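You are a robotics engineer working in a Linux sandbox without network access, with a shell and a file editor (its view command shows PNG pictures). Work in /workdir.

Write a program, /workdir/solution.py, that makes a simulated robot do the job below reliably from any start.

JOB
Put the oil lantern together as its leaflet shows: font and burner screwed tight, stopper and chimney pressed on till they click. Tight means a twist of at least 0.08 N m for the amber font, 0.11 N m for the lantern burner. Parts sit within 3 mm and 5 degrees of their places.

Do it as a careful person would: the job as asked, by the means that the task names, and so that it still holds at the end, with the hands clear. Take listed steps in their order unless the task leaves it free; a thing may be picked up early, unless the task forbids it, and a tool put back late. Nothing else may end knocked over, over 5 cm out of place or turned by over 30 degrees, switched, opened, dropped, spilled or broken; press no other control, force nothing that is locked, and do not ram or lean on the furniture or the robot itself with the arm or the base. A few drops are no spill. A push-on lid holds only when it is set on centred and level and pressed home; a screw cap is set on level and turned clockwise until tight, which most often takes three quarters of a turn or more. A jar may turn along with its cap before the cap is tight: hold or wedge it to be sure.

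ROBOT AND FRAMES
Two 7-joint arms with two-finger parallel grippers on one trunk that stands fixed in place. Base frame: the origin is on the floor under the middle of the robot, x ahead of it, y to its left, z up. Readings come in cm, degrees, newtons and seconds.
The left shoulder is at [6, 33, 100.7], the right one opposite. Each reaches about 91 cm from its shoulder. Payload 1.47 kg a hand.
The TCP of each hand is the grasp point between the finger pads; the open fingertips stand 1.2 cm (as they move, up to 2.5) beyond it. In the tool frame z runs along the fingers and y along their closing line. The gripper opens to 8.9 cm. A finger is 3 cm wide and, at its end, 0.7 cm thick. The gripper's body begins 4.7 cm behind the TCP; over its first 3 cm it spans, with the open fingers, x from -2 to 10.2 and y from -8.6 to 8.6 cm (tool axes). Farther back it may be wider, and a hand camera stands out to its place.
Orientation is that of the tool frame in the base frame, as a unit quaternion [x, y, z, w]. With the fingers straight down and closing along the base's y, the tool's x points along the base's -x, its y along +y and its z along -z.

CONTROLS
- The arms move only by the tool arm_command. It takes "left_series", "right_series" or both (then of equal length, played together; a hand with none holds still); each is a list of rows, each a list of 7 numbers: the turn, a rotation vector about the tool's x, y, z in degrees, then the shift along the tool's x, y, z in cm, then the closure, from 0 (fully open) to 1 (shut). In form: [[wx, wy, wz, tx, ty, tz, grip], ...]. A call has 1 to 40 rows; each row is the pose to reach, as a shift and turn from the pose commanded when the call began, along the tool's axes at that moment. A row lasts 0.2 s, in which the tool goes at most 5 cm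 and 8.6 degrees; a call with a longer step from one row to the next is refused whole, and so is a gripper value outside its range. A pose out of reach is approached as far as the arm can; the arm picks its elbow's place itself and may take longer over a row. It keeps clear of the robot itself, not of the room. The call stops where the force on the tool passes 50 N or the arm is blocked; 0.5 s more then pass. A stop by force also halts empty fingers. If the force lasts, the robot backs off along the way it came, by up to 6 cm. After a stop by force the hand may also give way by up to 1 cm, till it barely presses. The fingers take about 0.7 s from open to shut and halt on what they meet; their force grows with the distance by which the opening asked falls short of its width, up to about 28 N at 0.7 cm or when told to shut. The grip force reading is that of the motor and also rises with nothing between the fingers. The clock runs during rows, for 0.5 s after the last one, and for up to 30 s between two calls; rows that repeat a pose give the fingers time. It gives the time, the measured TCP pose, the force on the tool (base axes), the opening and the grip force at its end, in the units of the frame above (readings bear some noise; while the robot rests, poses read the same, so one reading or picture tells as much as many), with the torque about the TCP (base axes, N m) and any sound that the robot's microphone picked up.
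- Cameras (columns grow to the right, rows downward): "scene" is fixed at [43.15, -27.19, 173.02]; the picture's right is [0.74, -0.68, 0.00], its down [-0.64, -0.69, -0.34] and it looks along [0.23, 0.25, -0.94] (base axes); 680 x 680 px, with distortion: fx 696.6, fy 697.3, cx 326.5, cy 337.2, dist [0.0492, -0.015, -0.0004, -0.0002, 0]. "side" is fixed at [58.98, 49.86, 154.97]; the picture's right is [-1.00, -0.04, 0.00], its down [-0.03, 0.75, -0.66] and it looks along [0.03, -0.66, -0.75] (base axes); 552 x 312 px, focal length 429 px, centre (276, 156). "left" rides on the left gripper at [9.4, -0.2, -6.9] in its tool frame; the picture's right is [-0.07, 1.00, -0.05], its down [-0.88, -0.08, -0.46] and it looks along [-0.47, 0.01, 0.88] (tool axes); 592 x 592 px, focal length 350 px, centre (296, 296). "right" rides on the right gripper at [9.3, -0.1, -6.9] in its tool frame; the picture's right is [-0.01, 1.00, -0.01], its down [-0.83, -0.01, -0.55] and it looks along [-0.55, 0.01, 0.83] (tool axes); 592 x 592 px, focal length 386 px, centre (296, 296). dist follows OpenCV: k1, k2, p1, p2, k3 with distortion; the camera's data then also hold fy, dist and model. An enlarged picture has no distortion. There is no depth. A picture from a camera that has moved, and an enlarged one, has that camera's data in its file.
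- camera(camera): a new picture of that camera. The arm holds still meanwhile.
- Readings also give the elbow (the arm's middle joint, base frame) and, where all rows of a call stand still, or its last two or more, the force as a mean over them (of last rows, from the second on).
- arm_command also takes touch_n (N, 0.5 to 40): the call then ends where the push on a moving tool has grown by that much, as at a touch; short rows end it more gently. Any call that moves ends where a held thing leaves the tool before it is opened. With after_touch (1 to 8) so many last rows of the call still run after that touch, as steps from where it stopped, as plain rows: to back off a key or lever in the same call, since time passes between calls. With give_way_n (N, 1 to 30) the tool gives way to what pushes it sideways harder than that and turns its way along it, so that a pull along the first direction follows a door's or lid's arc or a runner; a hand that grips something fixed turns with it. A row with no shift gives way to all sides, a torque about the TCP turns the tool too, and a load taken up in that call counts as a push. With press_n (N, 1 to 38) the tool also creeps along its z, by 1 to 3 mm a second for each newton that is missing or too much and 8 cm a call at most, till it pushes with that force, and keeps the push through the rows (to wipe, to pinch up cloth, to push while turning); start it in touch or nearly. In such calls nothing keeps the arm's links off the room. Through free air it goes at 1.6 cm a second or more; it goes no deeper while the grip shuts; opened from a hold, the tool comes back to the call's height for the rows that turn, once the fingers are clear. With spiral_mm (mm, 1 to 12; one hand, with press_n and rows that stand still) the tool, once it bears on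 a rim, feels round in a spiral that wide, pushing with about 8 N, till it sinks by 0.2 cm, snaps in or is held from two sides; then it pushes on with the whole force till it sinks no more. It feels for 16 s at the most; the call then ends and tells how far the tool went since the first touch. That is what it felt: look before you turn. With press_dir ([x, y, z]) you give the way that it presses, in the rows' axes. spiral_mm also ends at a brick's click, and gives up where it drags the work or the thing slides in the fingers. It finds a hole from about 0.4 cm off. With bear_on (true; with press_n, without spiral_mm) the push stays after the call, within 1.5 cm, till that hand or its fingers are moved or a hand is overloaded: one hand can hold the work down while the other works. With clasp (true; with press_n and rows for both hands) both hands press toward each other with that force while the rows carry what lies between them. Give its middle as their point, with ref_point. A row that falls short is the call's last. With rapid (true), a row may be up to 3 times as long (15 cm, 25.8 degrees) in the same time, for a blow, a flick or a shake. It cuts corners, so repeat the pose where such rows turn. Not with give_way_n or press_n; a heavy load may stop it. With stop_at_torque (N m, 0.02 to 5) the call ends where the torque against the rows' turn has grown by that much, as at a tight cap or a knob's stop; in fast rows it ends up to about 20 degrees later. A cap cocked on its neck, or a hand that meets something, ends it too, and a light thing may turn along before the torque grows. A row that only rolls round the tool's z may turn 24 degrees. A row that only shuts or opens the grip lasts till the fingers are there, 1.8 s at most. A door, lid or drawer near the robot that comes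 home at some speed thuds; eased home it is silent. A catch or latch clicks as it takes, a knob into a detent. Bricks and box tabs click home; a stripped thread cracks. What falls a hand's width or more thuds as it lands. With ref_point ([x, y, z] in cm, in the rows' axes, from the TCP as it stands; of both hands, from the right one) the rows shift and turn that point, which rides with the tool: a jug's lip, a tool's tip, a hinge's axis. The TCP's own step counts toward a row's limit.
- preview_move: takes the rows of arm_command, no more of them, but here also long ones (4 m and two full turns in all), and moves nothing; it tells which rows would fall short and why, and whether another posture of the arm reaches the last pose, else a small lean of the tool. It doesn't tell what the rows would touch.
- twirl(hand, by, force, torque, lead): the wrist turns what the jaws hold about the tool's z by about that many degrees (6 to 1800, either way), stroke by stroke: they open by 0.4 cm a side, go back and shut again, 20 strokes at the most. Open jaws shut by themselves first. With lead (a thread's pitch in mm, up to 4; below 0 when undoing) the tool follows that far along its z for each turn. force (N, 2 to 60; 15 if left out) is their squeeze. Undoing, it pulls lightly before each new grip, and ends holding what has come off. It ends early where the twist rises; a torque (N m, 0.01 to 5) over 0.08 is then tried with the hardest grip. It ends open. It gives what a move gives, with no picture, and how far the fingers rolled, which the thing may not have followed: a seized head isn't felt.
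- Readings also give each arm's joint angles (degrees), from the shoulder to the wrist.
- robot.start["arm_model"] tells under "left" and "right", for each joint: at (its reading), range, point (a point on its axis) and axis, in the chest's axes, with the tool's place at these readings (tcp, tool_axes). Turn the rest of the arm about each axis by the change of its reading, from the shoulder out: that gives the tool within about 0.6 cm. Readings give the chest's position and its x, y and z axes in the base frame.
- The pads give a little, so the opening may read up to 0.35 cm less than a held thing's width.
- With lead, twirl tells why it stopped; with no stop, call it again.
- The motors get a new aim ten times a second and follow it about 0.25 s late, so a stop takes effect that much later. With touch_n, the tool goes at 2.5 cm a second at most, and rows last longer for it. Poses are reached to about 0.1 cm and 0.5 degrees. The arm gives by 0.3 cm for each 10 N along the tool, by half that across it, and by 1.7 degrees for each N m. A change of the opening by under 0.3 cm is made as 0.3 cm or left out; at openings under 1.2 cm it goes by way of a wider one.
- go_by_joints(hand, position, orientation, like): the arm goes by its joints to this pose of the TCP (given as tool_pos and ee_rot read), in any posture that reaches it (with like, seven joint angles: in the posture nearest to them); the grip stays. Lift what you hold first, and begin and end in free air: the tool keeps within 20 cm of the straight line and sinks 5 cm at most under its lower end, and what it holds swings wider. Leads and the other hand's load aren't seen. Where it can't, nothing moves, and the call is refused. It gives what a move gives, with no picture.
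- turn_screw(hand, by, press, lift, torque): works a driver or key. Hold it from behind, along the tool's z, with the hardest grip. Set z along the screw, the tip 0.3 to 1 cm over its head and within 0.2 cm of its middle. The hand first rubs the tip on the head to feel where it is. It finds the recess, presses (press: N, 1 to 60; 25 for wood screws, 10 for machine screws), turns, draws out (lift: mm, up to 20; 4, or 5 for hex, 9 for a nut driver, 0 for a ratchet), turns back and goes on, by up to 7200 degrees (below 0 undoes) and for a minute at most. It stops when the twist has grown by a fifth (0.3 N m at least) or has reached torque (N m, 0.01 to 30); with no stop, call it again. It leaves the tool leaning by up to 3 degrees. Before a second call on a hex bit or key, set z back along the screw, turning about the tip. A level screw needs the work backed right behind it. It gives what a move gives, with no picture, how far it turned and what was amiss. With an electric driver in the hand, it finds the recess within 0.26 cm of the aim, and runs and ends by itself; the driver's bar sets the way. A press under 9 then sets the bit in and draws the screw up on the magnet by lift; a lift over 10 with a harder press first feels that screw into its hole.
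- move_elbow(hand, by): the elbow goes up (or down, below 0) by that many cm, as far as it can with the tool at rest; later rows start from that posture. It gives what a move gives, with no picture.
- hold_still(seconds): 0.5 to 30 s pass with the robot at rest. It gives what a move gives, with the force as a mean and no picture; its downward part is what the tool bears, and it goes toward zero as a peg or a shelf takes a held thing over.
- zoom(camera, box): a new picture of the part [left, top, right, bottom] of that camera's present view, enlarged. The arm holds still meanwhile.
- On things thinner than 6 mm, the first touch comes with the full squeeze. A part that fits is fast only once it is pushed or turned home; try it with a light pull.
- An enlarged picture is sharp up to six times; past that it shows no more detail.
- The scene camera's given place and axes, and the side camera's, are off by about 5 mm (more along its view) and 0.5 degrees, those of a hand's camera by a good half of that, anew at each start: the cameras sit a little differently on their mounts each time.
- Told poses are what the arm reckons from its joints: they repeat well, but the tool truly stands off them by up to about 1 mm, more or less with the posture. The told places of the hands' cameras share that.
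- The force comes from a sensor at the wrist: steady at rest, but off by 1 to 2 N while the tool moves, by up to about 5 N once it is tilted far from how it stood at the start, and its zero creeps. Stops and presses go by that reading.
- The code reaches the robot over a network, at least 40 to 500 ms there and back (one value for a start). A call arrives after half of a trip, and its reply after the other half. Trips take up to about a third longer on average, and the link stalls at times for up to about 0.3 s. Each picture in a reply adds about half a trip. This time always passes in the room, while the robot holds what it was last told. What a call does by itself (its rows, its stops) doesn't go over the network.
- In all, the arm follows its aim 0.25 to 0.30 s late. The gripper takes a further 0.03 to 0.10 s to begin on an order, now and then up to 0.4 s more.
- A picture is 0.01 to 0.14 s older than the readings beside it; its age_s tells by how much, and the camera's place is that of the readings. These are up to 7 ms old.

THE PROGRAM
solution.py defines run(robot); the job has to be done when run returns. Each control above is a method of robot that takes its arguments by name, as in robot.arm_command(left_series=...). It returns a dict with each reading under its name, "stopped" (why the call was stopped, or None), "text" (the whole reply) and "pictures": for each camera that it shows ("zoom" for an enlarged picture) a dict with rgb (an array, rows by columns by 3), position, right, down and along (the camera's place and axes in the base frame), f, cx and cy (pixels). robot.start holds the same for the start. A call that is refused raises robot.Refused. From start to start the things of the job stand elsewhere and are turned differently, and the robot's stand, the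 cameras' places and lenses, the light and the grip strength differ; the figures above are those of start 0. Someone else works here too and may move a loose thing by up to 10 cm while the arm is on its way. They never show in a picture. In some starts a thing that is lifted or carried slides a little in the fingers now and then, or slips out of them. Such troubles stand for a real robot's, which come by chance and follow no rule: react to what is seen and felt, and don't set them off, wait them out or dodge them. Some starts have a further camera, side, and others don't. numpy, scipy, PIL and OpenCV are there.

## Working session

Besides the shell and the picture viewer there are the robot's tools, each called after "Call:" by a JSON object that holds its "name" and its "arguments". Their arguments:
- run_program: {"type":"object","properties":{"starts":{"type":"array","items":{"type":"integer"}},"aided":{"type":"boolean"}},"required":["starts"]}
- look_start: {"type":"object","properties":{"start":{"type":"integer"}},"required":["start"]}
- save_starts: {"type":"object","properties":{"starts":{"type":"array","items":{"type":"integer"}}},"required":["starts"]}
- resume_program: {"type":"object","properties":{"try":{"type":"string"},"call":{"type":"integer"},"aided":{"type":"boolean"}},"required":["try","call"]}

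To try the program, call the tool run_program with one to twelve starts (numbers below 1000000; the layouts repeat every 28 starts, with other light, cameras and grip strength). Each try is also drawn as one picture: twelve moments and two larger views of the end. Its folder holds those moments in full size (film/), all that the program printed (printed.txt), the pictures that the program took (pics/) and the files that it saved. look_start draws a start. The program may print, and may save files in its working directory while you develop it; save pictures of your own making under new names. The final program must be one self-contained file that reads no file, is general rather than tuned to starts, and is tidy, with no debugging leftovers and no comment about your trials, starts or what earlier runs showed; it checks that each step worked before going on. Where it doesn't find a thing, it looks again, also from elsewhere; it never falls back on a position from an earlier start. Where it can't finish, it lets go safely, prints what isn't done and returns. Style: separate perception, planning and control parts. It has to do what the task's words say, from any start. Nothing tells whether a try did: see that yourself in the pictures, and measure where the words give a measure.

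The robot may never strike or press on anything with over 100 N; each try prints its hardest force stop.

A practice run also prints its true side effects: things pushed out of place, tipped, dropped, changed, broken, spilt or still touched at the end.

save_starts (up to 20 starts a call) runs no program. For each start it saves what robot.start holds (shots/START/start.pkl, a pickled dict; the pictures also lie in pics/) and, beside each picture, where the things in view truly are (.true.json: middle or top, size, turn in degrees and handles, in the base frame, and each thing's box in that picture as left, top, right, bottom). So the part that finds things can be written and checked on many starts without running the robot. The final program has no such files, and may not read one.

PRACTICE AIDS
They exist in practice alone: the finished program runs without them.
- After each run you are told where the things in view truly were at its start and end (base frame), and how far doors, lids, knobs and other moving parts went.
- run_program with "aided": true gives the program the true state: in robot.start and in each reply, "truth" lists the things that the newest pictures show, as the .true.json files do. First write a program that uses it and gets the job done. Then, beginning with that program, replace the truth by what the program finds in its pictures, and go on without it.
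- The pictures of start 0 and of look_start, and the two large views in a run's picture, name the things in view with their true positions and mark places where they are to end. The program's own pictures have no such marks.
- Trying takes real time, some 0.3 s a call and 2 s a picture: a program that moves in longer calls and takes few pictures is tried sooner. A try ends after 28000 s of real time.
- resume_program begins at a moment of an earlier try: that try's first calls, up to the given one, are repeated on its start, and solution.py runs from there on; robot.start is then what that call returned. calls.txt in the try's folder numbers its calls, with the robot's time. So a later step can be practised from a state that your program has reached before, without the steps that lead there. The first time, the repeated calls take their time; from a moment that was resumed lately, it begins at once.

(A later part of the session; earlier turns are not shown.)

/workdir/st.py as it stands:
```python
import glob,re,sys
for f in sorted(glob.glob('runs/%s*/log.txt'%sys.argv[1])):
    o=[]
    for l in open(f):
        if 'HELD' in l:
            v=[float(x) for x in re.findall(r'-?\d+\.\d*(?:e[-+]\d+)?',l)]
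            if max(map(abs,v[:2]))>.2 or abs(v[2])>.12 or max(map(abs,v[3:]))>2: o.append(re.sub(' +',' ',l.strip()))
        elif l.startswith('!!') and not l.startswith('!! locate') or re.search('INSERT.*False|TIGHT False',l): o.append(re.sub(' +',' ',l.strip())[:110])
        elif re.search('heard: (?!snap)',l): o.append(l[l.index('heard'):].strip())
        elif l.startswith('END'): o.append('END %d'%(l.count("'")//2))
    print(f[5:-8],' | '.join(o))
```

Call:
{"name": "run_program", "arguments": {"starts": [112,113,114,115,116,117,118,119,120,121,122,123], "aided": true}}

```text
start 112: the program ran to its end; ended at 969 s after 474 calls; force stops 0; side effects: none; picture: runs/032_start112/film.png
truly, at the start (base frame, cm): lantern foot middle [73.2, -10.7, 76.0], turned -137.0 degrees; shade ring middle [56.2, -11.7, 75.6], turned -106.0 degrees; round wick middle [59.4, 1.4, 75.9], turned -154.0 degrees; flame spreader middle [62.4, -1.5, 75.4], turned 145.0 degrees; opal shade middle [71.5, -25.7, 77.9], turned -116.0 degrees; amber font middle [79.2, 3.9, 77.3], turned 104.0 degrees; filler stopper middle [56.8, 11.8, 75.0], turned -60.0 degrees; lantern burner middle [58.5, 6.8, 76.8], turned -67.0 degrees; glass chimney middle [58.5, -28.6, 80.2], turned -174.0 degrees; burner holder middle [59.6, 5.1, 74.3], turned -67.0 degrees; red peg light middle [58.6, 23.8, 75.7], turned -169.0 degrees; yellow peg light middle [58.0, 26.9, 75.7], turned -169.0 degrees; red peg light middle [57.5, 30.0, 75.7], turned -169.0 degrees; blue peg light middle [62.1, 24.4, 75.7], turned -169.0 degrees; red peg light middle [61.5, 27.6, 75.7], turned -169.0 degrees; blue peg light middle [56.9, 33.2, 75.7], turned -169.0 degrees
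truly, at the end (base frame, cm): lantern foot middle [61.2, -14.6, 76.0], turned -157.0 degrees; shade ring middle [61.2, -14.6, 86.2], turned -69.0 degrees; round wick middle [61.3, -14.6, 87.7], turned 179.0 degrees; flame spreader middle [61.3, -14.5, 89.2], turned 148.0 degrees; opal shade middle [61.2, -14.5, 91.4], turned -106.0 degrees; amber font middle [61.2, -14.6, 81.1], turned 78.0 degrees; filler stopper middle [61.8, -11.6, 83.6], turned -34.0 degrees; lantern burner middle [60.8, -14.5, 86.4], turned -96.0 degrees; glass chimney middle [61.2, -14.6, 93.1], turned -154.0 degrees; yellow peg light middle [56.3, 36.3, 75.7], turned -169.0 degrees; blue peg light middle [56.9, 33.2, 75.7], turned -169.0 degrees

start 113: the program ran to its end; ended at 834 s after 418 calls; force stops 0; side effects: none; picture: runs/032_start113/film.png
truly, at the start (base frame, cm): lantern foot middle [70.5, -16.9, 75.6], turned -107.0 degrees; shade ring middle [52.3, -17.2, 75.2], turned -75.0 degrees; round wick middle [53.5, -1.0, 75.5], turned -70.0 degrees; flame spreader middle [55.0, -4.3, 74.9], turned 8.0 degrees; opal shade middle [69.1, -31.0, 77.5], turned -107.0 degrees; amber font middle [75.5, 5.9, 76.9], turned -179.0 degrees; filler stopper middle [57.0, 10.4, 74.5], turned -157.0 degrees; lantern burner middle [55.9, 5.1, 76.4], turned -98.0 degrees; glass chimney middle [58.7, -33.2, 79.9], turned -159.0 degrees; burner holder middle [56.0, 3.0, 73.8], turned -98.0 degrees; red peg light middle [57.3, 16.8, 75.3], turned 175.0 degrees; yellow peg light middle [57.6, 20.1, 75.3], turned 175.0 degrees; blue peg light middle [60.9, 16.5, 75.3], turned 175.0 degrees; red peg light middle [57.9, 23.3, 75.3], turned 175.0 degrees; red peg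 light middle [61.2, 19.7, 75.3], turned 175.0 degrees; yellow peg light middle [61.5, 23.0, 75.3], turned 175.0 degrees
truly, at the end (base frame, cm): lantern foot middle [64.8, -16.0, 75.6], turned 21.0 degrees; shade ring middle [64.8, -16.0, 86.1], turned -52.0 degrees; round wick middle [64.8, -16.1, 87.7], turned -136.0 degrees; flame spreader middle [64.8, -16.0, 89.2], turned -7.0 degrees; opal shade middle [64.9, -16.0, 91.4], turned -87.0 degrees; amber font middle [64.8, -16.0, 80.8], turned -36.0 degrees; filler stopper middle [67.3, -17.8, 83.4], turned 137.0 degrees; lantern burner middle [64.4, -15.9, 86.3], turned -106.0 degrees; glass chimney middle [64.8, -16.0, 93.2], turned -145.0 degrees

start 114: the program ran to its end; ended at 770 s after 360 calls; force stops 0; side effects: none; picture: runs/032_start114/film.png
truly, at the start (base frame, cm): lantern foot middle [71.2, -3.3, 75.8], turned -110.0 degrees; shade ring middle [53.4, 8.9, 75.4], turned -137.0 degrees; round wick middle [68.5, 20.3, 75.7], turned -68.0 degrees; flame spreader middle [66.4, 18.3, 75.1], turned 42.0 degrees; opal shade middle [47.9, -15.6, 77.7], turned -141.0 degrees; amber font middle [83.6, 15.8, 77.1], turned 114.0 degrees; filler stopper middle [76.7, 29.0, 74.7], turned -146.0 degrees; lantern burner middle [72.7, 25.4, 76.6], turned -136.0 degrees; glass chimney middle [45.4, 2.0, 80.1], turned 119.0 degrees; lantern leaflet middle [81.2, -20.8, 87.0], turned -137.0 degrees; burner holder middle [71.6, 23.7, 74.0], turned -134.0 degrees
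truly, at the end (base frame, cm): lantern foot middle [59.2, 3.2, 75.8], turned -115.0 degrees; shade ring middle [59.3, 3.2, 86.3], turned -153.0 degrees; round wick middle [59.2, 3.2, 87.9], turned -115.0 degrees; flame spreader middle [59.3, 3.2, 89.4], turned 24.0 degrees; opal shade middle [59.4, 3.2, 91.7], turned -123.0 degrees; amber font middle [59.2, 3.2, 81.1], turned -27.0 degrees; filler stopper middle [62.0, 1.8, 83.7], turned -172.0 degrees; lantern burner middle [59.6, 3.1, 86.6], turned 74.0 degrees; glass chimney middle [59.2, 3.2, 93.5], turned 131.0 degrees

start 115: the program ran to its end; ended at 812 s after 422 calls; force stops 0; side effects: none; picture: runs/032_start115/film.png
truly, at the start (base frame, cm): lantern foot middle [70.1, -11.6, 76.0], turned -71.0 degrees; shade ring middle [54.6, -12.3, 75.5], turned -109.0 degrees; round wick middle [58.7, 6.6, 75.9], turned 134.0 degrees; flame spreader middle [57.7, 2.2, 75.3], turned -1.0 degrees; opal shade middle [77.2, -31.3, 77.8], turned -98.0 degrees; amber font middle [74.2, 7.1, 77.2], turned 140.0 degrees; filler stopper middle [59.1, 16.2, 75.0], turned 16.0 degrees; lantern burner middle [58.2, 11.1, 76.7], turned -96.0 degrees; glass chimney middle [57.7, -26.5, 80.0], turned -177.0 degrees; burner holder middle [58.4, 9.2, 74.2], turned -96.0 degrees; blue peg light middle [56.6, 28.6, 75.9], turned 149.0 degrees; red peg light middle [53.2, 30.5, 75.9], turned 149.0 degrees; red peg light middle [58.4, 31.5, 75.9], turned 149.0 degrees; yellow peg light middle [55.0, 33.5, 75.9], turned 149.0 degrees; yellow peg light middle [60.1, 34.5, 75.9], turned 149.0 degrees; red peg light middle [56.8, 36.5, 75.9], turned 149.0 degrees
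truly, at the end (base frame, cm): lantern foot middle [63.8, -13.5, 76.0], turned -72.0 degrees; shade ring middle [63.8, -13.5, 85.9], turned -80.0 degrees; round wick middle [63.8, -13.5, 87.4], turned 108.0 degrees; flame spreader middle [63.8, -13.5, 88.8], turned -17.0 degrees; opal shade middle [63.8, -13.4, 90.9], turned -84.0 degrees; amber font middle [63.8, -13.5, 80.9], turned -50.0 degrees; filler stopper middle [65.7, -15.8, 83.4], turned -65.0 degrees; lantern burner middle [64.0, -13.8, 86.1], turned 40.0 degrees; glass chimney middle [63.8, -13.5, 92.6], turned -173.0 degrees; red peg light middle [53.2, 30.5, 75.9], turned 149.0 degrees; yellow peg light middle [55.0, 33.5, 75.9], turned 149.0 degrees; red peg light middle [56.8, 36.5, 75.9], turned 149.0 degrees; blue peg light middle [58.6, 39.5, 75.9], turned 149.0 degrees

start 116: the program ran to its end; ended at 858 s after 405 calls; force stops 0; side effects: none; picture: runs/032_start116/film.png
truly, at the start (base frame, cm): lantern foot middle [75.4, -13.8, 76.3], turned -112.0 degrees; shade ring middle [58.9, -14.1, 75.9], turned -114.0 degrees; round wick middle [58.2, 1.4, 76.2], turned 106.0 degrees; flame spreader middle [59.8, -3.1, 75.6], turned -118.0 degrees; opal shade middle [72.9, 10.5, 78.2], turned -103.0 degrees; amber font middle [68.4, -28.9, 77.6], turned -177.0 degrees; filler stopper middle [57.1, 11.2, 75.3], turned -5.0 degrees; lantern burner middle [57.7, 5.9, 77.1], turned -71.0 degrees; glass chimney middle [56.4, -28.7, 80.5], turned 161.0 degrees; burner holder middle [58.4, 4.1, 74.5], turned -79.0 degrees; red peg light middle [63.4, 25.0, 76.1], turned 176.0 degrees; yellow peg light middle [63.6, 28.3, 76.1], turned 176.0 degrees; blue peg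 light middle [67.1, 24.7, 76.1], turned 176.0 degrees; red peg light middle [63.8, 31.6, 76.1], turned 176.0 degrees; red peg light middle [67.3, 28.0, 76.1], turned 176.0 degrees; yellow peg light middle [67.5, 31.3, 76.1], turned 176.0 degrees
truly, at the end (base frame, cm): lantern foot middle [65.4, -19.1, 76.3], turned -78.0 degrees; shade ring middle [65.4, -19.1, 86.6], turned -154.0 degrees; round wick middle [65.4, -19.1, 88.2], turned 88.0 degrees; flame spreader middle [65.4, -19.1, 89.6], turned -136.0 degrees; opal shade middle [65.4, -19.1, 91.8], turned -116.0 degrees; amber font middle [65.4, -19.1, 81.4], turned -29.0 degrees; filler stopper middle [68.1, -20.6, 84.0], turned -65.0 degrees; lantern burner middle [65.3, -19.5, 86.8], turned -18.0 degrees; glass chimney middle [65.4, -19.1, 93.5], turned 173.0 degrees

start 117: the program ran to its end; ended at 798 s after 358 calls; force stops 0; side effects: none; picture: runs/032_start117/film.png
truly, at the start (base frame, cm): lantern foot middle [68.9, -18.7, 77.2], turned -86.0 degrees; shade ring middle [53.7, -16.2, 76.7], turned -99.0 degrees; round wick middle [53.1, 1.4, 77.1], turned -68.0 degrees; flame spreader middle [53.6, -3.0, 76.5], turned -178.0 degrees; opal shade middle [70.0, 3.1, 79.1], turned -133.0 degrees; amber font middle [65.5, -38.0, 78.5], turned 156.0 degrees; filler stopper middle [55.1, 11.9, 76.1], turned 123.0 degrees; lantern burner middle [54.2, 6.6, 78.0], turned -119.0 degrees; glass chimney middle [55.9, -26.2, 81.5], turned 166.0 degrees; burner holder middle [54.4, 4.5, 75.3], turned -96.0 degrees
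truly, at the end (base frame, cm): lantern foot middle [64.8, -16.4, 77.2], turned -100.0 degrees; shade ring middle [64.8, -16.4, 87.7], turned -125.0 degrees; round wick middle [64.8, -16.4, 89.3], turned -97.0 degrees; flame spreader middle [64.7, -16.3, 90.8], turned 165.0 degrees; opal shade middle [64.8, -16.4, 93.1], turned -145.0 degrees; amber font middle [64.8, -16.4, 82.4], turned 2.0 degrees; filler stopper middle [67.9, -16.3, 85.0], turned 84.0 degrees; lantern burner middle [65.0, -16.7, 88.0], turned 39.0 degrees; glass chimney middle [64.8, -16.4, 94.9], turned 169.0 degrees; top star middle [60.1, 51.1, 78.1], turned -88.0 degrees

start 118: the program ran to its end; ended at 878 s after 443 calls; force stops 0; side effects: none; picture: runs/032_start118/film.png
truly, at the start (base frame, cm): lantern foot middle [73.1, -7.6, 76.0], turned -77.0 degrees; shade ring middle [58.9, -10.9, 75.6], turned -107.0 degrees; round wick middle [55.6, 4.2, 75.9], turned -143.0 degrees; flame spreader middle [55.8, -0.5, 75.4], turned 36.0 degrees; opal shade middle [72.3, -28.7, 77.9], turned -90.0 degrees; amber font middle [76.8, 10.6, 77.3], turned 144.0 degrees; filler stopper middle [56.5, 14.1, 75.0], turned 14.0 degrees; lantern burner middle [55.9, 8.8, 76.8], turned -93.0 degrees; glass chimney middle [61.2, -22.4, 80.3], turned 152.0 degrees; red peg light middle [59.2, 23.1, 76.0], turned 129.0 degrees; burner holder middle [56.2, 6.8, 74.2], turned -93.0 degrees; blue peg light middle [61.7, 19.9, 76.0], turned 129.0 degrees; yellow peg light middle [62.0, 25.4, 76.0], turned 129.0 degrees; red peg light middle [64.5, 22.2, 76.0], turned 129.0 degrees; red peg light middle [64.8, 27.7, 76.0], turned 129.0 degrees; yellow peg light middle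 [67.3, 24.5, 76.0], turned 129.0 degrees
truly, at the end (base frame, cm): lantern foot middle [62.6, -10.2, 76.0], turned 140.0 degrees; shade ring middle [62.6, -10.2, 86.3], turned -108.0 degrees; round wick middle [62.7, -10.2, 87.9], turned -159.0 degrees; flame spreader middle [62.7, -10.3, 89.4], turned -19.0 degrees; opal shade middle [62.7, -10.3, 91.6], turned -64.0 degrees; amber font middle [62.6, -10.2, 81.2], turned 45.0 degrees; filler stopper middle [64.8, -8.1, 83.7], turned 8.0 degrees; lantern burner middle [62.3, -10.1, 86.6], turned -102.0 degrees; glass chimney middle [62.6, -10.2, 93.3], turned 167.0 degrees

start 119: the program ran to its end; ended at 833 s after 385 calls; force stops 0; side effects: none; picture: runs/032_start119/film.png
truly, at the start (base frame, cm): lantern foot middle [73.9, -12.5, 76.8], turned -86.0 degrees; shade ring middle [56.2, -13.3, 76.4], turned -72.0 degrees; round wick middle [57.3, 4.9, 76.7], turned -74.0 degrees; flame spreader middle [57.1, 0.5, 76.1], turned -152.0 degrees; opal shade middle [67.3, -32.3, 78.7], turned -77.0 degrees; amber font middle [74.3, 5.0, 78.1], turned 128.0 degrees; filler stopper middle [58.6, 15.0, 75.8], turned -20.0 degrees; lantern burner middle [57.7, 9.7, 77.6], turned -96.0 degrees; glass chimney middle [51.6, -25.1, 81.0], turned -162.0 degrees; burner holder middle [57.9, 7.8, 75.0], turned -96.0 degrees; red peg light middle [62.1, 24.7, 76.8], turned -158.0 degrees; yellow peg light middle [60.7, 28.1, 76.8], turned -158.0 degrees; red peg light middle [59.4, 31.4, 76.8], turned -158.0 degrees; blue peg light middle [65.8, 26.2, 76.8], turned -158.0 degrees; red peg light middle [64.5, 29.6, 76.8], turned -158.0 degrees; blue peg light middle [58.1, 34.8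, 76.8], turned -158.0 degrees
truly, at the end (base frame, cm): lantern foot middle [64.3, -14.9, 76.8], turned -46.0 degrees; shade ring middle [64.4, -14.9, 87.0], turned -75.0 degrees; round wick middle [64.4, -14.9, 88.6], turned -96.0 degrees; flame spreader middle [64.3, -14.9, 90.1], turned -165.0 degrees; opal shade middle [64.4, -14.9, 92.3], turned -60.0 degrees; amber font middle [64.3, -14.9, 81.9], turned -44.0 degrees; filler stopper middle [66.5, -17.0, 84.5], turned -95.0 degrees; lantern burner middle [64.2, -15.3, 87.3], turned -20.0 degrees; glass chimney middle [64.3, -14.9, 94.0], turned -155.0 degrees; yellow peg light middle [56.7, 38.1, 76.8], turned -158.0 degrees; top star middle [57.1, 54.2, 77.8], turned -70.0 degrees; blue peg light middle [58.1, 34.8, 76.8], turned -158.0 degrees

start 120: the program ran to its end; ended at 821 s after 425 calls; force stops 0; side effects: none; picture: runs/032_start120/film.png
truly, at the start (base frame, cm): lantern foot middle [75.8, -12.3, 76.7], turned -112.0 degrees; shade ring middle [57.0, -12.3, 76.2], turned -88.0 degrees; round wick middle [55.3, 3.6, 76.6], turned 61.0 degrees; flame spreader middle [56.5, 0.0, 76.0], turned 107.0 degrees; opal shade middle [70.9, 4.2, 78.5], turned -122.0 degrees; amber font middle [74.3, -32.9, 77.9], turned 150.0 degrees; filler stopper middle [56.6, 14.2, 75.6], turned 122.0 degrees; lantern burner middle [56.2, 9.0, 77.4], turned -91.0 degrees; glass chimney middle [53.7, -23.2, 80.8], turned 170.0 degrees; burner holder middle [56.6, 7.1, 74.9], turned -91.0 degrees; yellow peg light middle [60.6, 32.8, 76.4], turned -129.0 degrees; blue peg light middle [63.1, 30.8, 76.4], turned -129.0 degrees; red peg light middle [65.5, 28.8, 76.4], turned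 -129.0 degrees; red peg light middle [62.8, 35.6, 76.4], turned -129.0 degrees; yellow peg light middle [68.0, 26.8, 76.4], turned -129.0 degrees; blue peg light middle [65.3, 33.6, 76.4], turned -129.0 degrees
truly, at the end (base frame, cm): lantern foot middle [64.4, -15.5, 76.7], turned -119.0 degrees; shade ring middle [64.4, -15.5, 86.7], turned -130.0 degrees; round wick middle [64.4, -15.5, 88.3], turned 32.0 degrees; flame spreader middle [64.4, -15.5, 89.7], turned 77.0 degrees; opal shade middle [64.4, -15.5, 91.8], turned -138.0 degrees; amber font middle [64.4, -15.5, 81.7], turned -4.0 degrees; filler stopper middle [67.4, -15.7, 84.2], turned 87.0 degrees; lantern burner middle [64.7, -15.7, 87.0], turned 53.0 degrees; glass chimney middle [64.4, -15.5, 93.5], turned -179.0 degrees

start 121: the program ran to its end; ended at 836 s after 376 calls; force stops 0; side effects: none; picture: runs/032_start121/film.png
truly, at the start (base frame, cm): lantern foot middle [74.6, -14.9, 76.2], turned -114.0 degrees; shade ring middle [57.8, -11.8, 75.8], turned -94.0 degrees; round wick middle [59.5, 5.5, 76.1], turned -168.0 degrees; flame spreader middle [58.3, 1.8, 75.6], turned -16.0 degrees; opal shade middle [74.2, -30.2, 78.2], turned -97.0 degrees; amber font middle [75.6, 7.9, 77.5], turned -175.0 degrees; filler stopper middle [59.8, 16.5, 75.2], turned -92.0 degrees; lantern burner middle [58.8, 11.2, 77.0], turned -96.0 degrees; glass chimney middle [59.5, -30.3, 80.6], turned 174.0 degrees; burner holder middle [59.0, 9.1, 74.4], turned -96.0 degrees; red peg light middle [56.1, 28.1, 75.9], turned 180.0 degrees; yellow peg light middle [56.1, 31.3, 75.9], turned 180.0 degrees; blue peg light middle [59.7, 28.0, 75.9], turned 180.0 degrees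; red peg light middle [59.7, 31.2, 75.9], turned 180.0 degrees; red peg light middle [56.1, 34.5, 75.9], turned 180.0 degrees
truly, at the end (base frame, cm): lantern foot middle [64.9, -16.6, 76.2], turned -110.0 degrees; shade ring middle [64.9, -16.6, 86.7], turned -113.0 degrees; round wick middle [64.9, -16.6, 88.3], turned 174.0 degrees; flame spreader middle [64.9, -16.7, 89.8], turned -27.0 degrees; opal shade middle [65.0, -16.6, 92.1], turned -77.0 degrees; amber font middle [64.9, -16.6, 81.5], turned 38.0 degrees; filler stopper middle [67.4, -14.7, 84.1], turned -104.0 degrees; lantern burner middle [65.3, -16.6, 87.0], turned 99.0 degrees; glass chimney middle [64.9, -16.6, 93.9], turned -165.0 degrees; yellow peg light middle [56.2, 40.9, 75.9], turned 180.0 degrees; blue peg light middle [56.1, 37.7, 75.9], turned 180.0 degrees; red peg light middle [56.1, 34.5, 75.9], turned 180.0 degrees; yellow peg light middle [56.1, 31.3, 75.9], turned 180.0 degrees; red peg light middle [56.1, 28.1, 75.9], turned 180.0 degrees

start 122: the program ran to its end; ended at 880 s after 441 calls; force stops 0; side effects: none; picture: runs/032_start122/film.png
truly, at the start (base frame, cm): lantern foot middle [74.5, -4.5, 77.1], turned -110.0 degrees; shade ring middle [58.7, -8.7, 76.6], turned -87.0 degrees; round wick middle [57.3, 9.2, 77.0], turned 44.0 degrees; flame spreader middle [57.1, 6.2, 76.4], turned -135.0 degrees; opal shade middle [76.2, -24.8, 79.0], turned -89.0 degrees; amber font middle [71.1, 9.0, 78.4], turned 154.0 degrees; filler stopper middle [55.1, 21.0, 76.0], turned -142.0 degrees; lantern burner middle [55.4, 15.5, 77.9], turned -82.0 degrees; glass chimney middle [59.6, -21.6, 81.4], turned -175.0 degrees; burner holder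 middle [56.1, 13.6, 75.2], turned -82.0 degrees; red peg light middle [60.1, 32.4, 76.8], turned -158.0 degrees; yellow peg light middle [58.8, 35.5, 76.8], turned -158.0 degrees; red peg light middle [57.5, 38.6, 76.8], turned -158.0 degrees
truly, at the end (base frame, cm): lantern foot middle [62.1, -8.7, 77.1], turned -114.0 degrees; shade ring middle [62.1, -8.7, 87.6], turned -104.0 degrees; round wick middle [62.1, -8.7, 89.3], turned 3.0 degrees; flame spreader middle [62.1, -8.8, 90.8], turned -155.0 degrees; opal shade middle [62.1, -8.7, 93.0], turned -78.0 degrees; amber font middle [62.1, -8.7, 82.4], turned 48.0 degrees; filler stopper middle [64.2, -6.4, 85.0], turned -144.0 degrees; lantern burner middle [62.3, -8.4, 87.9], turned 153.0 degrees; glass chimney middle [62.1, -8.7, 94.8], turned -165.0 degrees; yellow peg light middle [55.0, 44.9, 76.8], turned -158.0 degrees; blue peg light middle [56.2, 41.8, 76.8], turned -158.0 degrees; red peg light middle [57.5, 38.6, 76.8], turned -158.0 degrees; red peg light middle [58.4, 46.3, 76.8], turned -158.0 degrees; yellow peg light middle [58.8, 35.5, 76.8], turned -158.0 degrees; blue peg light middle [59.7, 43.2, 76.8], turned -158.0 degrees

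start 123: the program ran to its end; ended at 1183 s after 536 calls; force stops 0; side effects: none; picture: runs/032_start123/film.png
truly, at the start (base frame, cm): lantern foot middle [74.8, -6.3, 76.2], turned -73.0 degrees; shade ring middle [61.4, -8.3, 75.8], turned -78.0 degrees; round wick middle [56.7, 5.1, 76.2], turned 146.0 degrees; flame spreader middle [58.2, 1.5, 75.6], turned -97.0 degrees; opal shade middle [73.5, -23.2, 78.2], turned -68.0 degrees; amber font middle [71.0, 10.1, 77.5], turned 167.0 degrees; filler stopper middle [56.4, 16.0, 75.2], turned 37.0 degrees; lantern burner middle [56.7, 10.6, 77.0], turned -68.0 degrees; glass chimney middle [54.0, -18.1, 80.5], turned -164.0 degrees; burner holder middle [57.3, 8.7, 74.4], turned -83.0 degrees; blue peg light middle [58.5, 31.0, 76.2], turned 146.0 degrees; red peg light middle [55.1, 33.2, 76.2], turned 146.0 degrees; red peg light middle [60.5, 33.9, 76.2], turned 146.0 degrees; yellow peg light middle [57.1, 36.2, 76.2], turned 146.0 degrees; yellow peg light middle [62.5, 36.9, 76.2], turned 146.0 degrees; red peg light middle [59.1, 39.2, 76.2], turned 146.0 degrees
truly, at the end (base frame, cm): lantern foot middle [63.1, -10.5, 76.2], turned 129.0 degrees; shade ring middle [63.1, -10.5, 86.5], turned -156.0 degrees; round wick middle [63.0, -10.5, 88.1], turned 118.0 degrees; flame spreader middle [63.1, -10.5, 89.6], turned -124.0 degrees; opal shade middle [63.0, -10.5, 91.8], turned -60.0 degrees; amber font middle [63.1, -10.5, 81.4], turned -31.0 degrees; filler stopper middle [65.7, -12.1, 83.9], turned -25.0 degrees; lantern burner middle [62.7, -10.6, 86.8], turned -80.0 degrees; glass chimney middle [63.1, -10.5, 93.6], turned -152.0 degrees; red peg light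 middle [55.1, 33.2, 76.2], turned 146.0 degrees; yellow peg light middle [57.1, 36.2, 76.2], turned 146.0 degrees; red peg light middle [59.1, 39.2, 76.2], turned 146.0 degrees
```

```bash
cd /workdir && cp -r src src_032 && python3 st.py 032 | cut -c1-420; cat runs/032_*/printed.txt | head; for d in runs/032_*; do echo -n "${d#runs/032_start}: "; grep -E "TIGHT|heard|> press_home" $d/log.txt | sed -E 's/.*(heard: [a-z, ]+).*/\1/' | tr -s ' ' | tr '\n' ';'; echo; done
```

```text
032_start112 HELD font [-0.2 0.04 0.29] [-0.31 -0.65 -0.18] | INSERT stopper False left [0.03 0.1 0.38] F [0.12 0.31 0.68] | INSERT stopper False left [-0.04 0.1 0.38] F [0.43 1.08 0.54] | !! check Trouble the stopper does not sit right | !! set_on Slipped a part slipped out of the fingers | END 8
032_start113 INSERT shade False left [0.01 0.02 0.68] F [-0.3 -0.27 0.01] | HELD shade [-0.03 -0.02 0.65] [0.38 0.03 0.04] | END 8
032_start114 END 8
032_start115 HELD burner [-0.23 0.04 0.65] [-0.33 -2.12 -0.04] | END 8
032_start116 END 8
032_start117 END 8
032_start118 END 8
032_start119 END 8
032_start120 !! set_on Slipped a part slipped out of the fingers | END 8
032_start121 END 8
032_start122 !! move_lantern Slipped a part slipped out of the fingers | !! set_on Slipped a part slipped out of the fingers | END 8
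032_start123 !! set_on Slipped a part slipped out of the fingers | !! set_on Slipped a part slipped out of the fingers | HELD shade [-0.05 -0.03 0.54] [ 0.02 -0.03 0. ] | END 8
112:  TIGHT True 0.37;> press_home stopper;heard: snap; TIGHT True 0.23;> press_home chimney;heard: snap;
113:  TIGHT True 0.55;> press_home stopper;heard: snap; TIGHT True 0.29;> press_home chimney;heard: snap;
114:  TIGHT True 0.55;> press_home stopper;heard: snap; TIGHT True 0.33;> press_home chimney;heard: snap;
115:  TIGHT True 0.55;> press_home stopper;heard: snap; TIGHT True 0.28;> press_home chimney;heard: snap;
116:  TIGHT True 0.16;> press_home stopper;heard: snap; TIGHT True 0.35;> press_home chimney;heard: snap;
117:  TIGHT True 0.23;> press_home stopper;heard: snap; TIGHT True 0.19;> press_home chimney;heard: snap;
118:  TIGHT True 0.46;> press_home stopper;heard: snap; TIGHT True 0.24;> press_home chimney;heard: snap;
119:  TIGHT True 0.32;> press_home stopper;heard: snap; TIGHT True 0.44;> press_home chimney;heard: snap;
120:  TIGHT True 0.40;> press_home stopper;heard: snap; TIGHT True 0.26;> press_home chimney;heard: snap;
121:  TIGHT True 0.53;> press_home stopper;heard: snap; TIGHT True 0.24;> press_home chimney;heard: snap;
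122:  TIGHT True 0.38;> press_home stopper;heard: snap; TIGHT True 0.38;> press_home chimney;heard: snap;
123:  TIGHT True 0.46;> press_home stopper;heard: snap; TIGHT True 0.30;> press_home chimney;heard: snap;
```

```bash
cd /workdir && W=175 ./af 032_112 'HELD stopper' 90 . | sed -E 's/ q [-0-9 ]+/ /; s/stopped in row ([0-9]+) \(right hand\): the force/STOP \1/' | grep -v settle | cut -c1-130 | head -72
```

```text
 #143 320.50 set_on/lift 8 [57.22 12.26 78.53] F [-0.3 -0. -0. ] M 0.00 w 1.35 
 TRUE filler stopper [68.4, -9.5, 86.7] tilt 0 z [85.9, 87.5]
 #144 325.80 set_on/travel 22 [68.43 -8.89 89.23] F [ 0. -0.1 -0.2] M 0.00 w 1.35 
 fit[47] held stopper share 0.74 [68.39 -9.4 85.96] d [0.01 0.06 0. ] lean 0.69
 HELD stopper [ 0.06 0.01 -0. ] [ 0.14 -0.52 0. ]
 fit[48] locate filler share 0.98 [68.48 -9.45 82.25] d [-0. -0.05 -0.01] lean 0.00
> insert stopper [68.5 -8.98 85.99]
 TRUE filler stopper [68.6, -9.6, 84.3] tilt 0 z [83.5, 85.1]
 #147 328.80 insert/travel 8 [68.59 -8.95 86.82] F [-0.2 -0.1 0.1] M 0.00 w 1.35 
 TRUE filler stopper [68.5, -9.6, 84.1] tilt 1 z [83.3, 84.9]
 #150 335.40 insert/lower 14 [68.44 -8.94 86.63] F [0.8 1.6 1.4] M 0.00 w 1.35 STOP 7 on the tool changed by as much 
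 #151 336.60 lower/wait [68.45 -8.94 86.63] F [0.6 2.1 1.4] M 0.00 w 1.35 
 #152 337.90 press/shift 3 [68.51 -8.9 86.59] F [0.9 1.7 2.9] M 0.01 w 1.35 
 #153 339.20 press/shift 3 [68.53 -8.88 86.56] F [-0.8 0.9 5.1] M -0.01 w 1.35 
 #154 340.60 unload/shift 3 [68.53 -8.88 86.56] F [0.3 1.1 1.8] M 0.00 w 1.35 
 #155 342.10 unload/shift 3 [68.53 -8.88 86.56] F [0.1 0.3 0.7] M 0.01 w 1.35 
 INSERT stopper False left [0.03 0.1 0.38] F [0.12 0.31 0.68]
 TRUE filler stopper [68.5, -9.6, 86.8] tilt 1 z [86.0, 87.6]
 #156 344.50 set_on/travel 8 [68.45 -9. 89.33] F [-0.1 -0.1 0.2] M 0.00 w 1.35 
 fit[49] held stopper share 0.71 [68.43 -9.46 86.06] d [0.02 0.01 0.01] lean 0.09
 fit[50] held stopper share 0.72 [68.44 -9.44 86.09] d [0.02 0.03 0.63] lean 0.23
 HELD stopper [ 0.01 0.02 -0.01] [-0.16 -0.08 -0. ]
 fit[51] locate filler share 0.98 [68.48 -9.44 82.26] d [0. 0.01 0. ] lean 0.00
> insert stopper [68.49 -8.98 85.98]
 TRUE filler stopper [68.5, -9.6, 84.2] tilt 1 z [83.4, 85.0]
 #159 347.60 insert/travel 8 [68.5 -8.92 86.79] F [-0.1 -0.3 0.2] M 0.01 w 1.35 
 TRUE filler stopper [68.6, -9.5, 84.0] tilt 1 z [83.2, 84.8]
 #161 352.10 insert/lower 14 [68.54 -8.9 86.58] F [-0.3 0. 0.7] M 0.00 w 1.35 STOP 8 on the tool changed by as much a
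 #162 353.30 lower/wait [68.52 -8.97 86.62] F [0.2 0.9 0.4] M 0.01 w 1.35 
 #163 354.60 press/shift 3 [68.53 -8.95 86.6 ] F [-1.5 0.5 4.1] M -0.01 w 1.35 
 #164 356.00 unload/shift 3 [68.45 -8.88 86.56] F [0.8 1.4 1.2] M 0.01 w 1.35 
 #165 357.30 unload/shift 3 [68.45 -8.88 86.56] F [0.4 1.1 0.5] M 0.01 w 1.35 
 INSERT stopper False left [-0.04 0.1 0.38] F [0.43 1.08 0.54]
 TRUE filler stopper [68.6, -9.6, 86.7] tilt 1 z [85.9, 87.5]
 #166 360.70 set_on/travel 12 [68.28 -9.08 89.3 ] F [-0.2 0.3 -0.1] M 0.00 w 1.35 
 fit[52] held stopper share 0.68 [68.52 -9.48 86.02] d [ 0.01 0. -0.02] lean 0.68
 fit[53] held stopper share 0.71 [68.52 -9.51 85.99] d [ 0.01 -0.03 0.56] lean 0.54
 HELD stopper [-0.01 0.01 0.02] [-0.11 0.55 -0. ]
 fit[54] locate filler share 0.94 [68.51 -9.44 82.26] d [ 0.03 -0. 0. ] lean 0.00
> insert stopper [68.52 -8.94 86. ]
 TRUE filler stopper [68.5, -9.6, 84.2] tilt 0 z [83.4, 85.0]
 #169 364.40 insert/travel 11 [68.54 -8.91 86.79] F [ 0.1 0.1 -0.1] M 0.00 w 1.35 
 TRUE filler stopper [68.5, -9.5, 84.0] tilt 0 z [83.2, 84.8]
 #173 373.70 insert/lower 14 [68.53 -8.87 86.55] F [0.2 0.3 0.6] M 0.00 w 1.35 STOP 8 on the tool changed by as much 
 #174 374.90 lower/wait [68.53 -8.88 86.55] F [-0.1 0.4 0.3] M 0.00 w 1.35 
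 #175 376.20 press/shift 3 [68.55 -8.82 86.52] F [-1. 0.5 3.5] M -0.01 w 1.35 
 #176 377.50 press/shift 3 [68.55 -8.82 86.52] F [-1.5 0.6 5. ] M -0.01 w 1.35 
 TRUE lantern foot [68.6, -11.8, 76.0] tilt 0 z [73.7, 78.3]
 TRUE amber font [68.6, -11.8, 81.1] tilt 0 z [77.6, 84.6]
 TRUE filler stopper [68.7, -8.8, 83.7] tilt 2 z [82.9, 84.6]
 #177 390.60 insert/feel_in 3 [68.68 -8.18 86.27] F [-1. 2.8 6. ] M 0.00 w 1.35 the right tool went since the first touch: [0.12, 
 INSERT stopper True left [0.16 0.77 0.08] F [-0.98 2.84 6.05]
 #178 391.90 press/shift 3 [68.69 -8.18 86.26] F [-3.6 0.6 3.8] M -0.02 w 1.35 
 #179 393.20 press/shift 3 [68.68 -8.16 86.25] F [-4.1 -0.3 8.4] M -0.02 w 1.35 
 #180 394.60 press/shift 3 [68.66 -8.16 86.25] F [-2.3 0.5 8.6] M -0.01 w 1.35 
 #181 395.90 press/shift 3 [68.66 -8.16 86.25] F [-2.3 0.5 8.5] M -0.01 w 1.35 
 #182 397.20 press/shift 3 [68.65 -8.16 86.25] F [-1.2 0.3 9.2] M -0.01 w 1.35 
 #183 398.60 unload/shift 3 [68.63 -8.19 86.25] F [0.5 0.9 5.6] M 0.01 w 1.35 
 #184 399.90 unload/shift 3 [68.61 -8.2 86.28] F [0.8 0.6 3.3] M 0.01 w 1.35 
 #185 401.20 unload/shift 3 [68.59 -8.19 86.28] F [2.3 0.6 2.6] M 0.02 w 1.35 
 #186 402.60 unload/shift 3 [68.6 -8.19 86.28] F [1.7 0.5 3. ] M 0.01 w 1.35 
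 #187 403.90 unload/shift 3 [68.6 -8.16 86.28] F [ 0.8 -0.3 3.6] M 0.01 w 1.35 
 #188 405.20 unload/shift 3 [68.6 -8.17 86.28] F [2.5 0.3 2.3] M 0.01 w 1.35 
 #189 406.60 unload/shift 3 [68.62 -8.15 86.27] F [ 0.2 -0.8 3.5] M 0.00 w 1.35 
 #190 407.90 unload/shift 3 [68.61 -8.17 86.28] F [ 0.8 -0. 1.6] M 0.00 w 1.35 
 TRUE filler stopper [68.6, -8.7, 83.7] tilt 0 z [82.9, 84.5]
 #191 409.00 let_go/open 1 [68.6 -8.16 86.27] F [0.1 0.1 0.5] M 0.00 w 2.43 
 #192 411.40 let_go/rise 8 [68.65 -8.11 88.59] F [-0.2 0.4 0.1] M 0.00 w 2.43 
> press_home stopper
 fit[55] locate stopper share 0.89 [68.58 -8.63 82.99] d [-0.05 -0.03 -0. ] lean 0.48
 #194 412.80 press_home/open 1 [68.65 -8.11 88.57] F [-0.2 0.4 0.1] M -0.01 w 0.00 
 #195 416.80 press_home/travel 16 [69.17 -8.48 87.36] F [0.2 0. 0.1] M -0.01 w 0.00 
```

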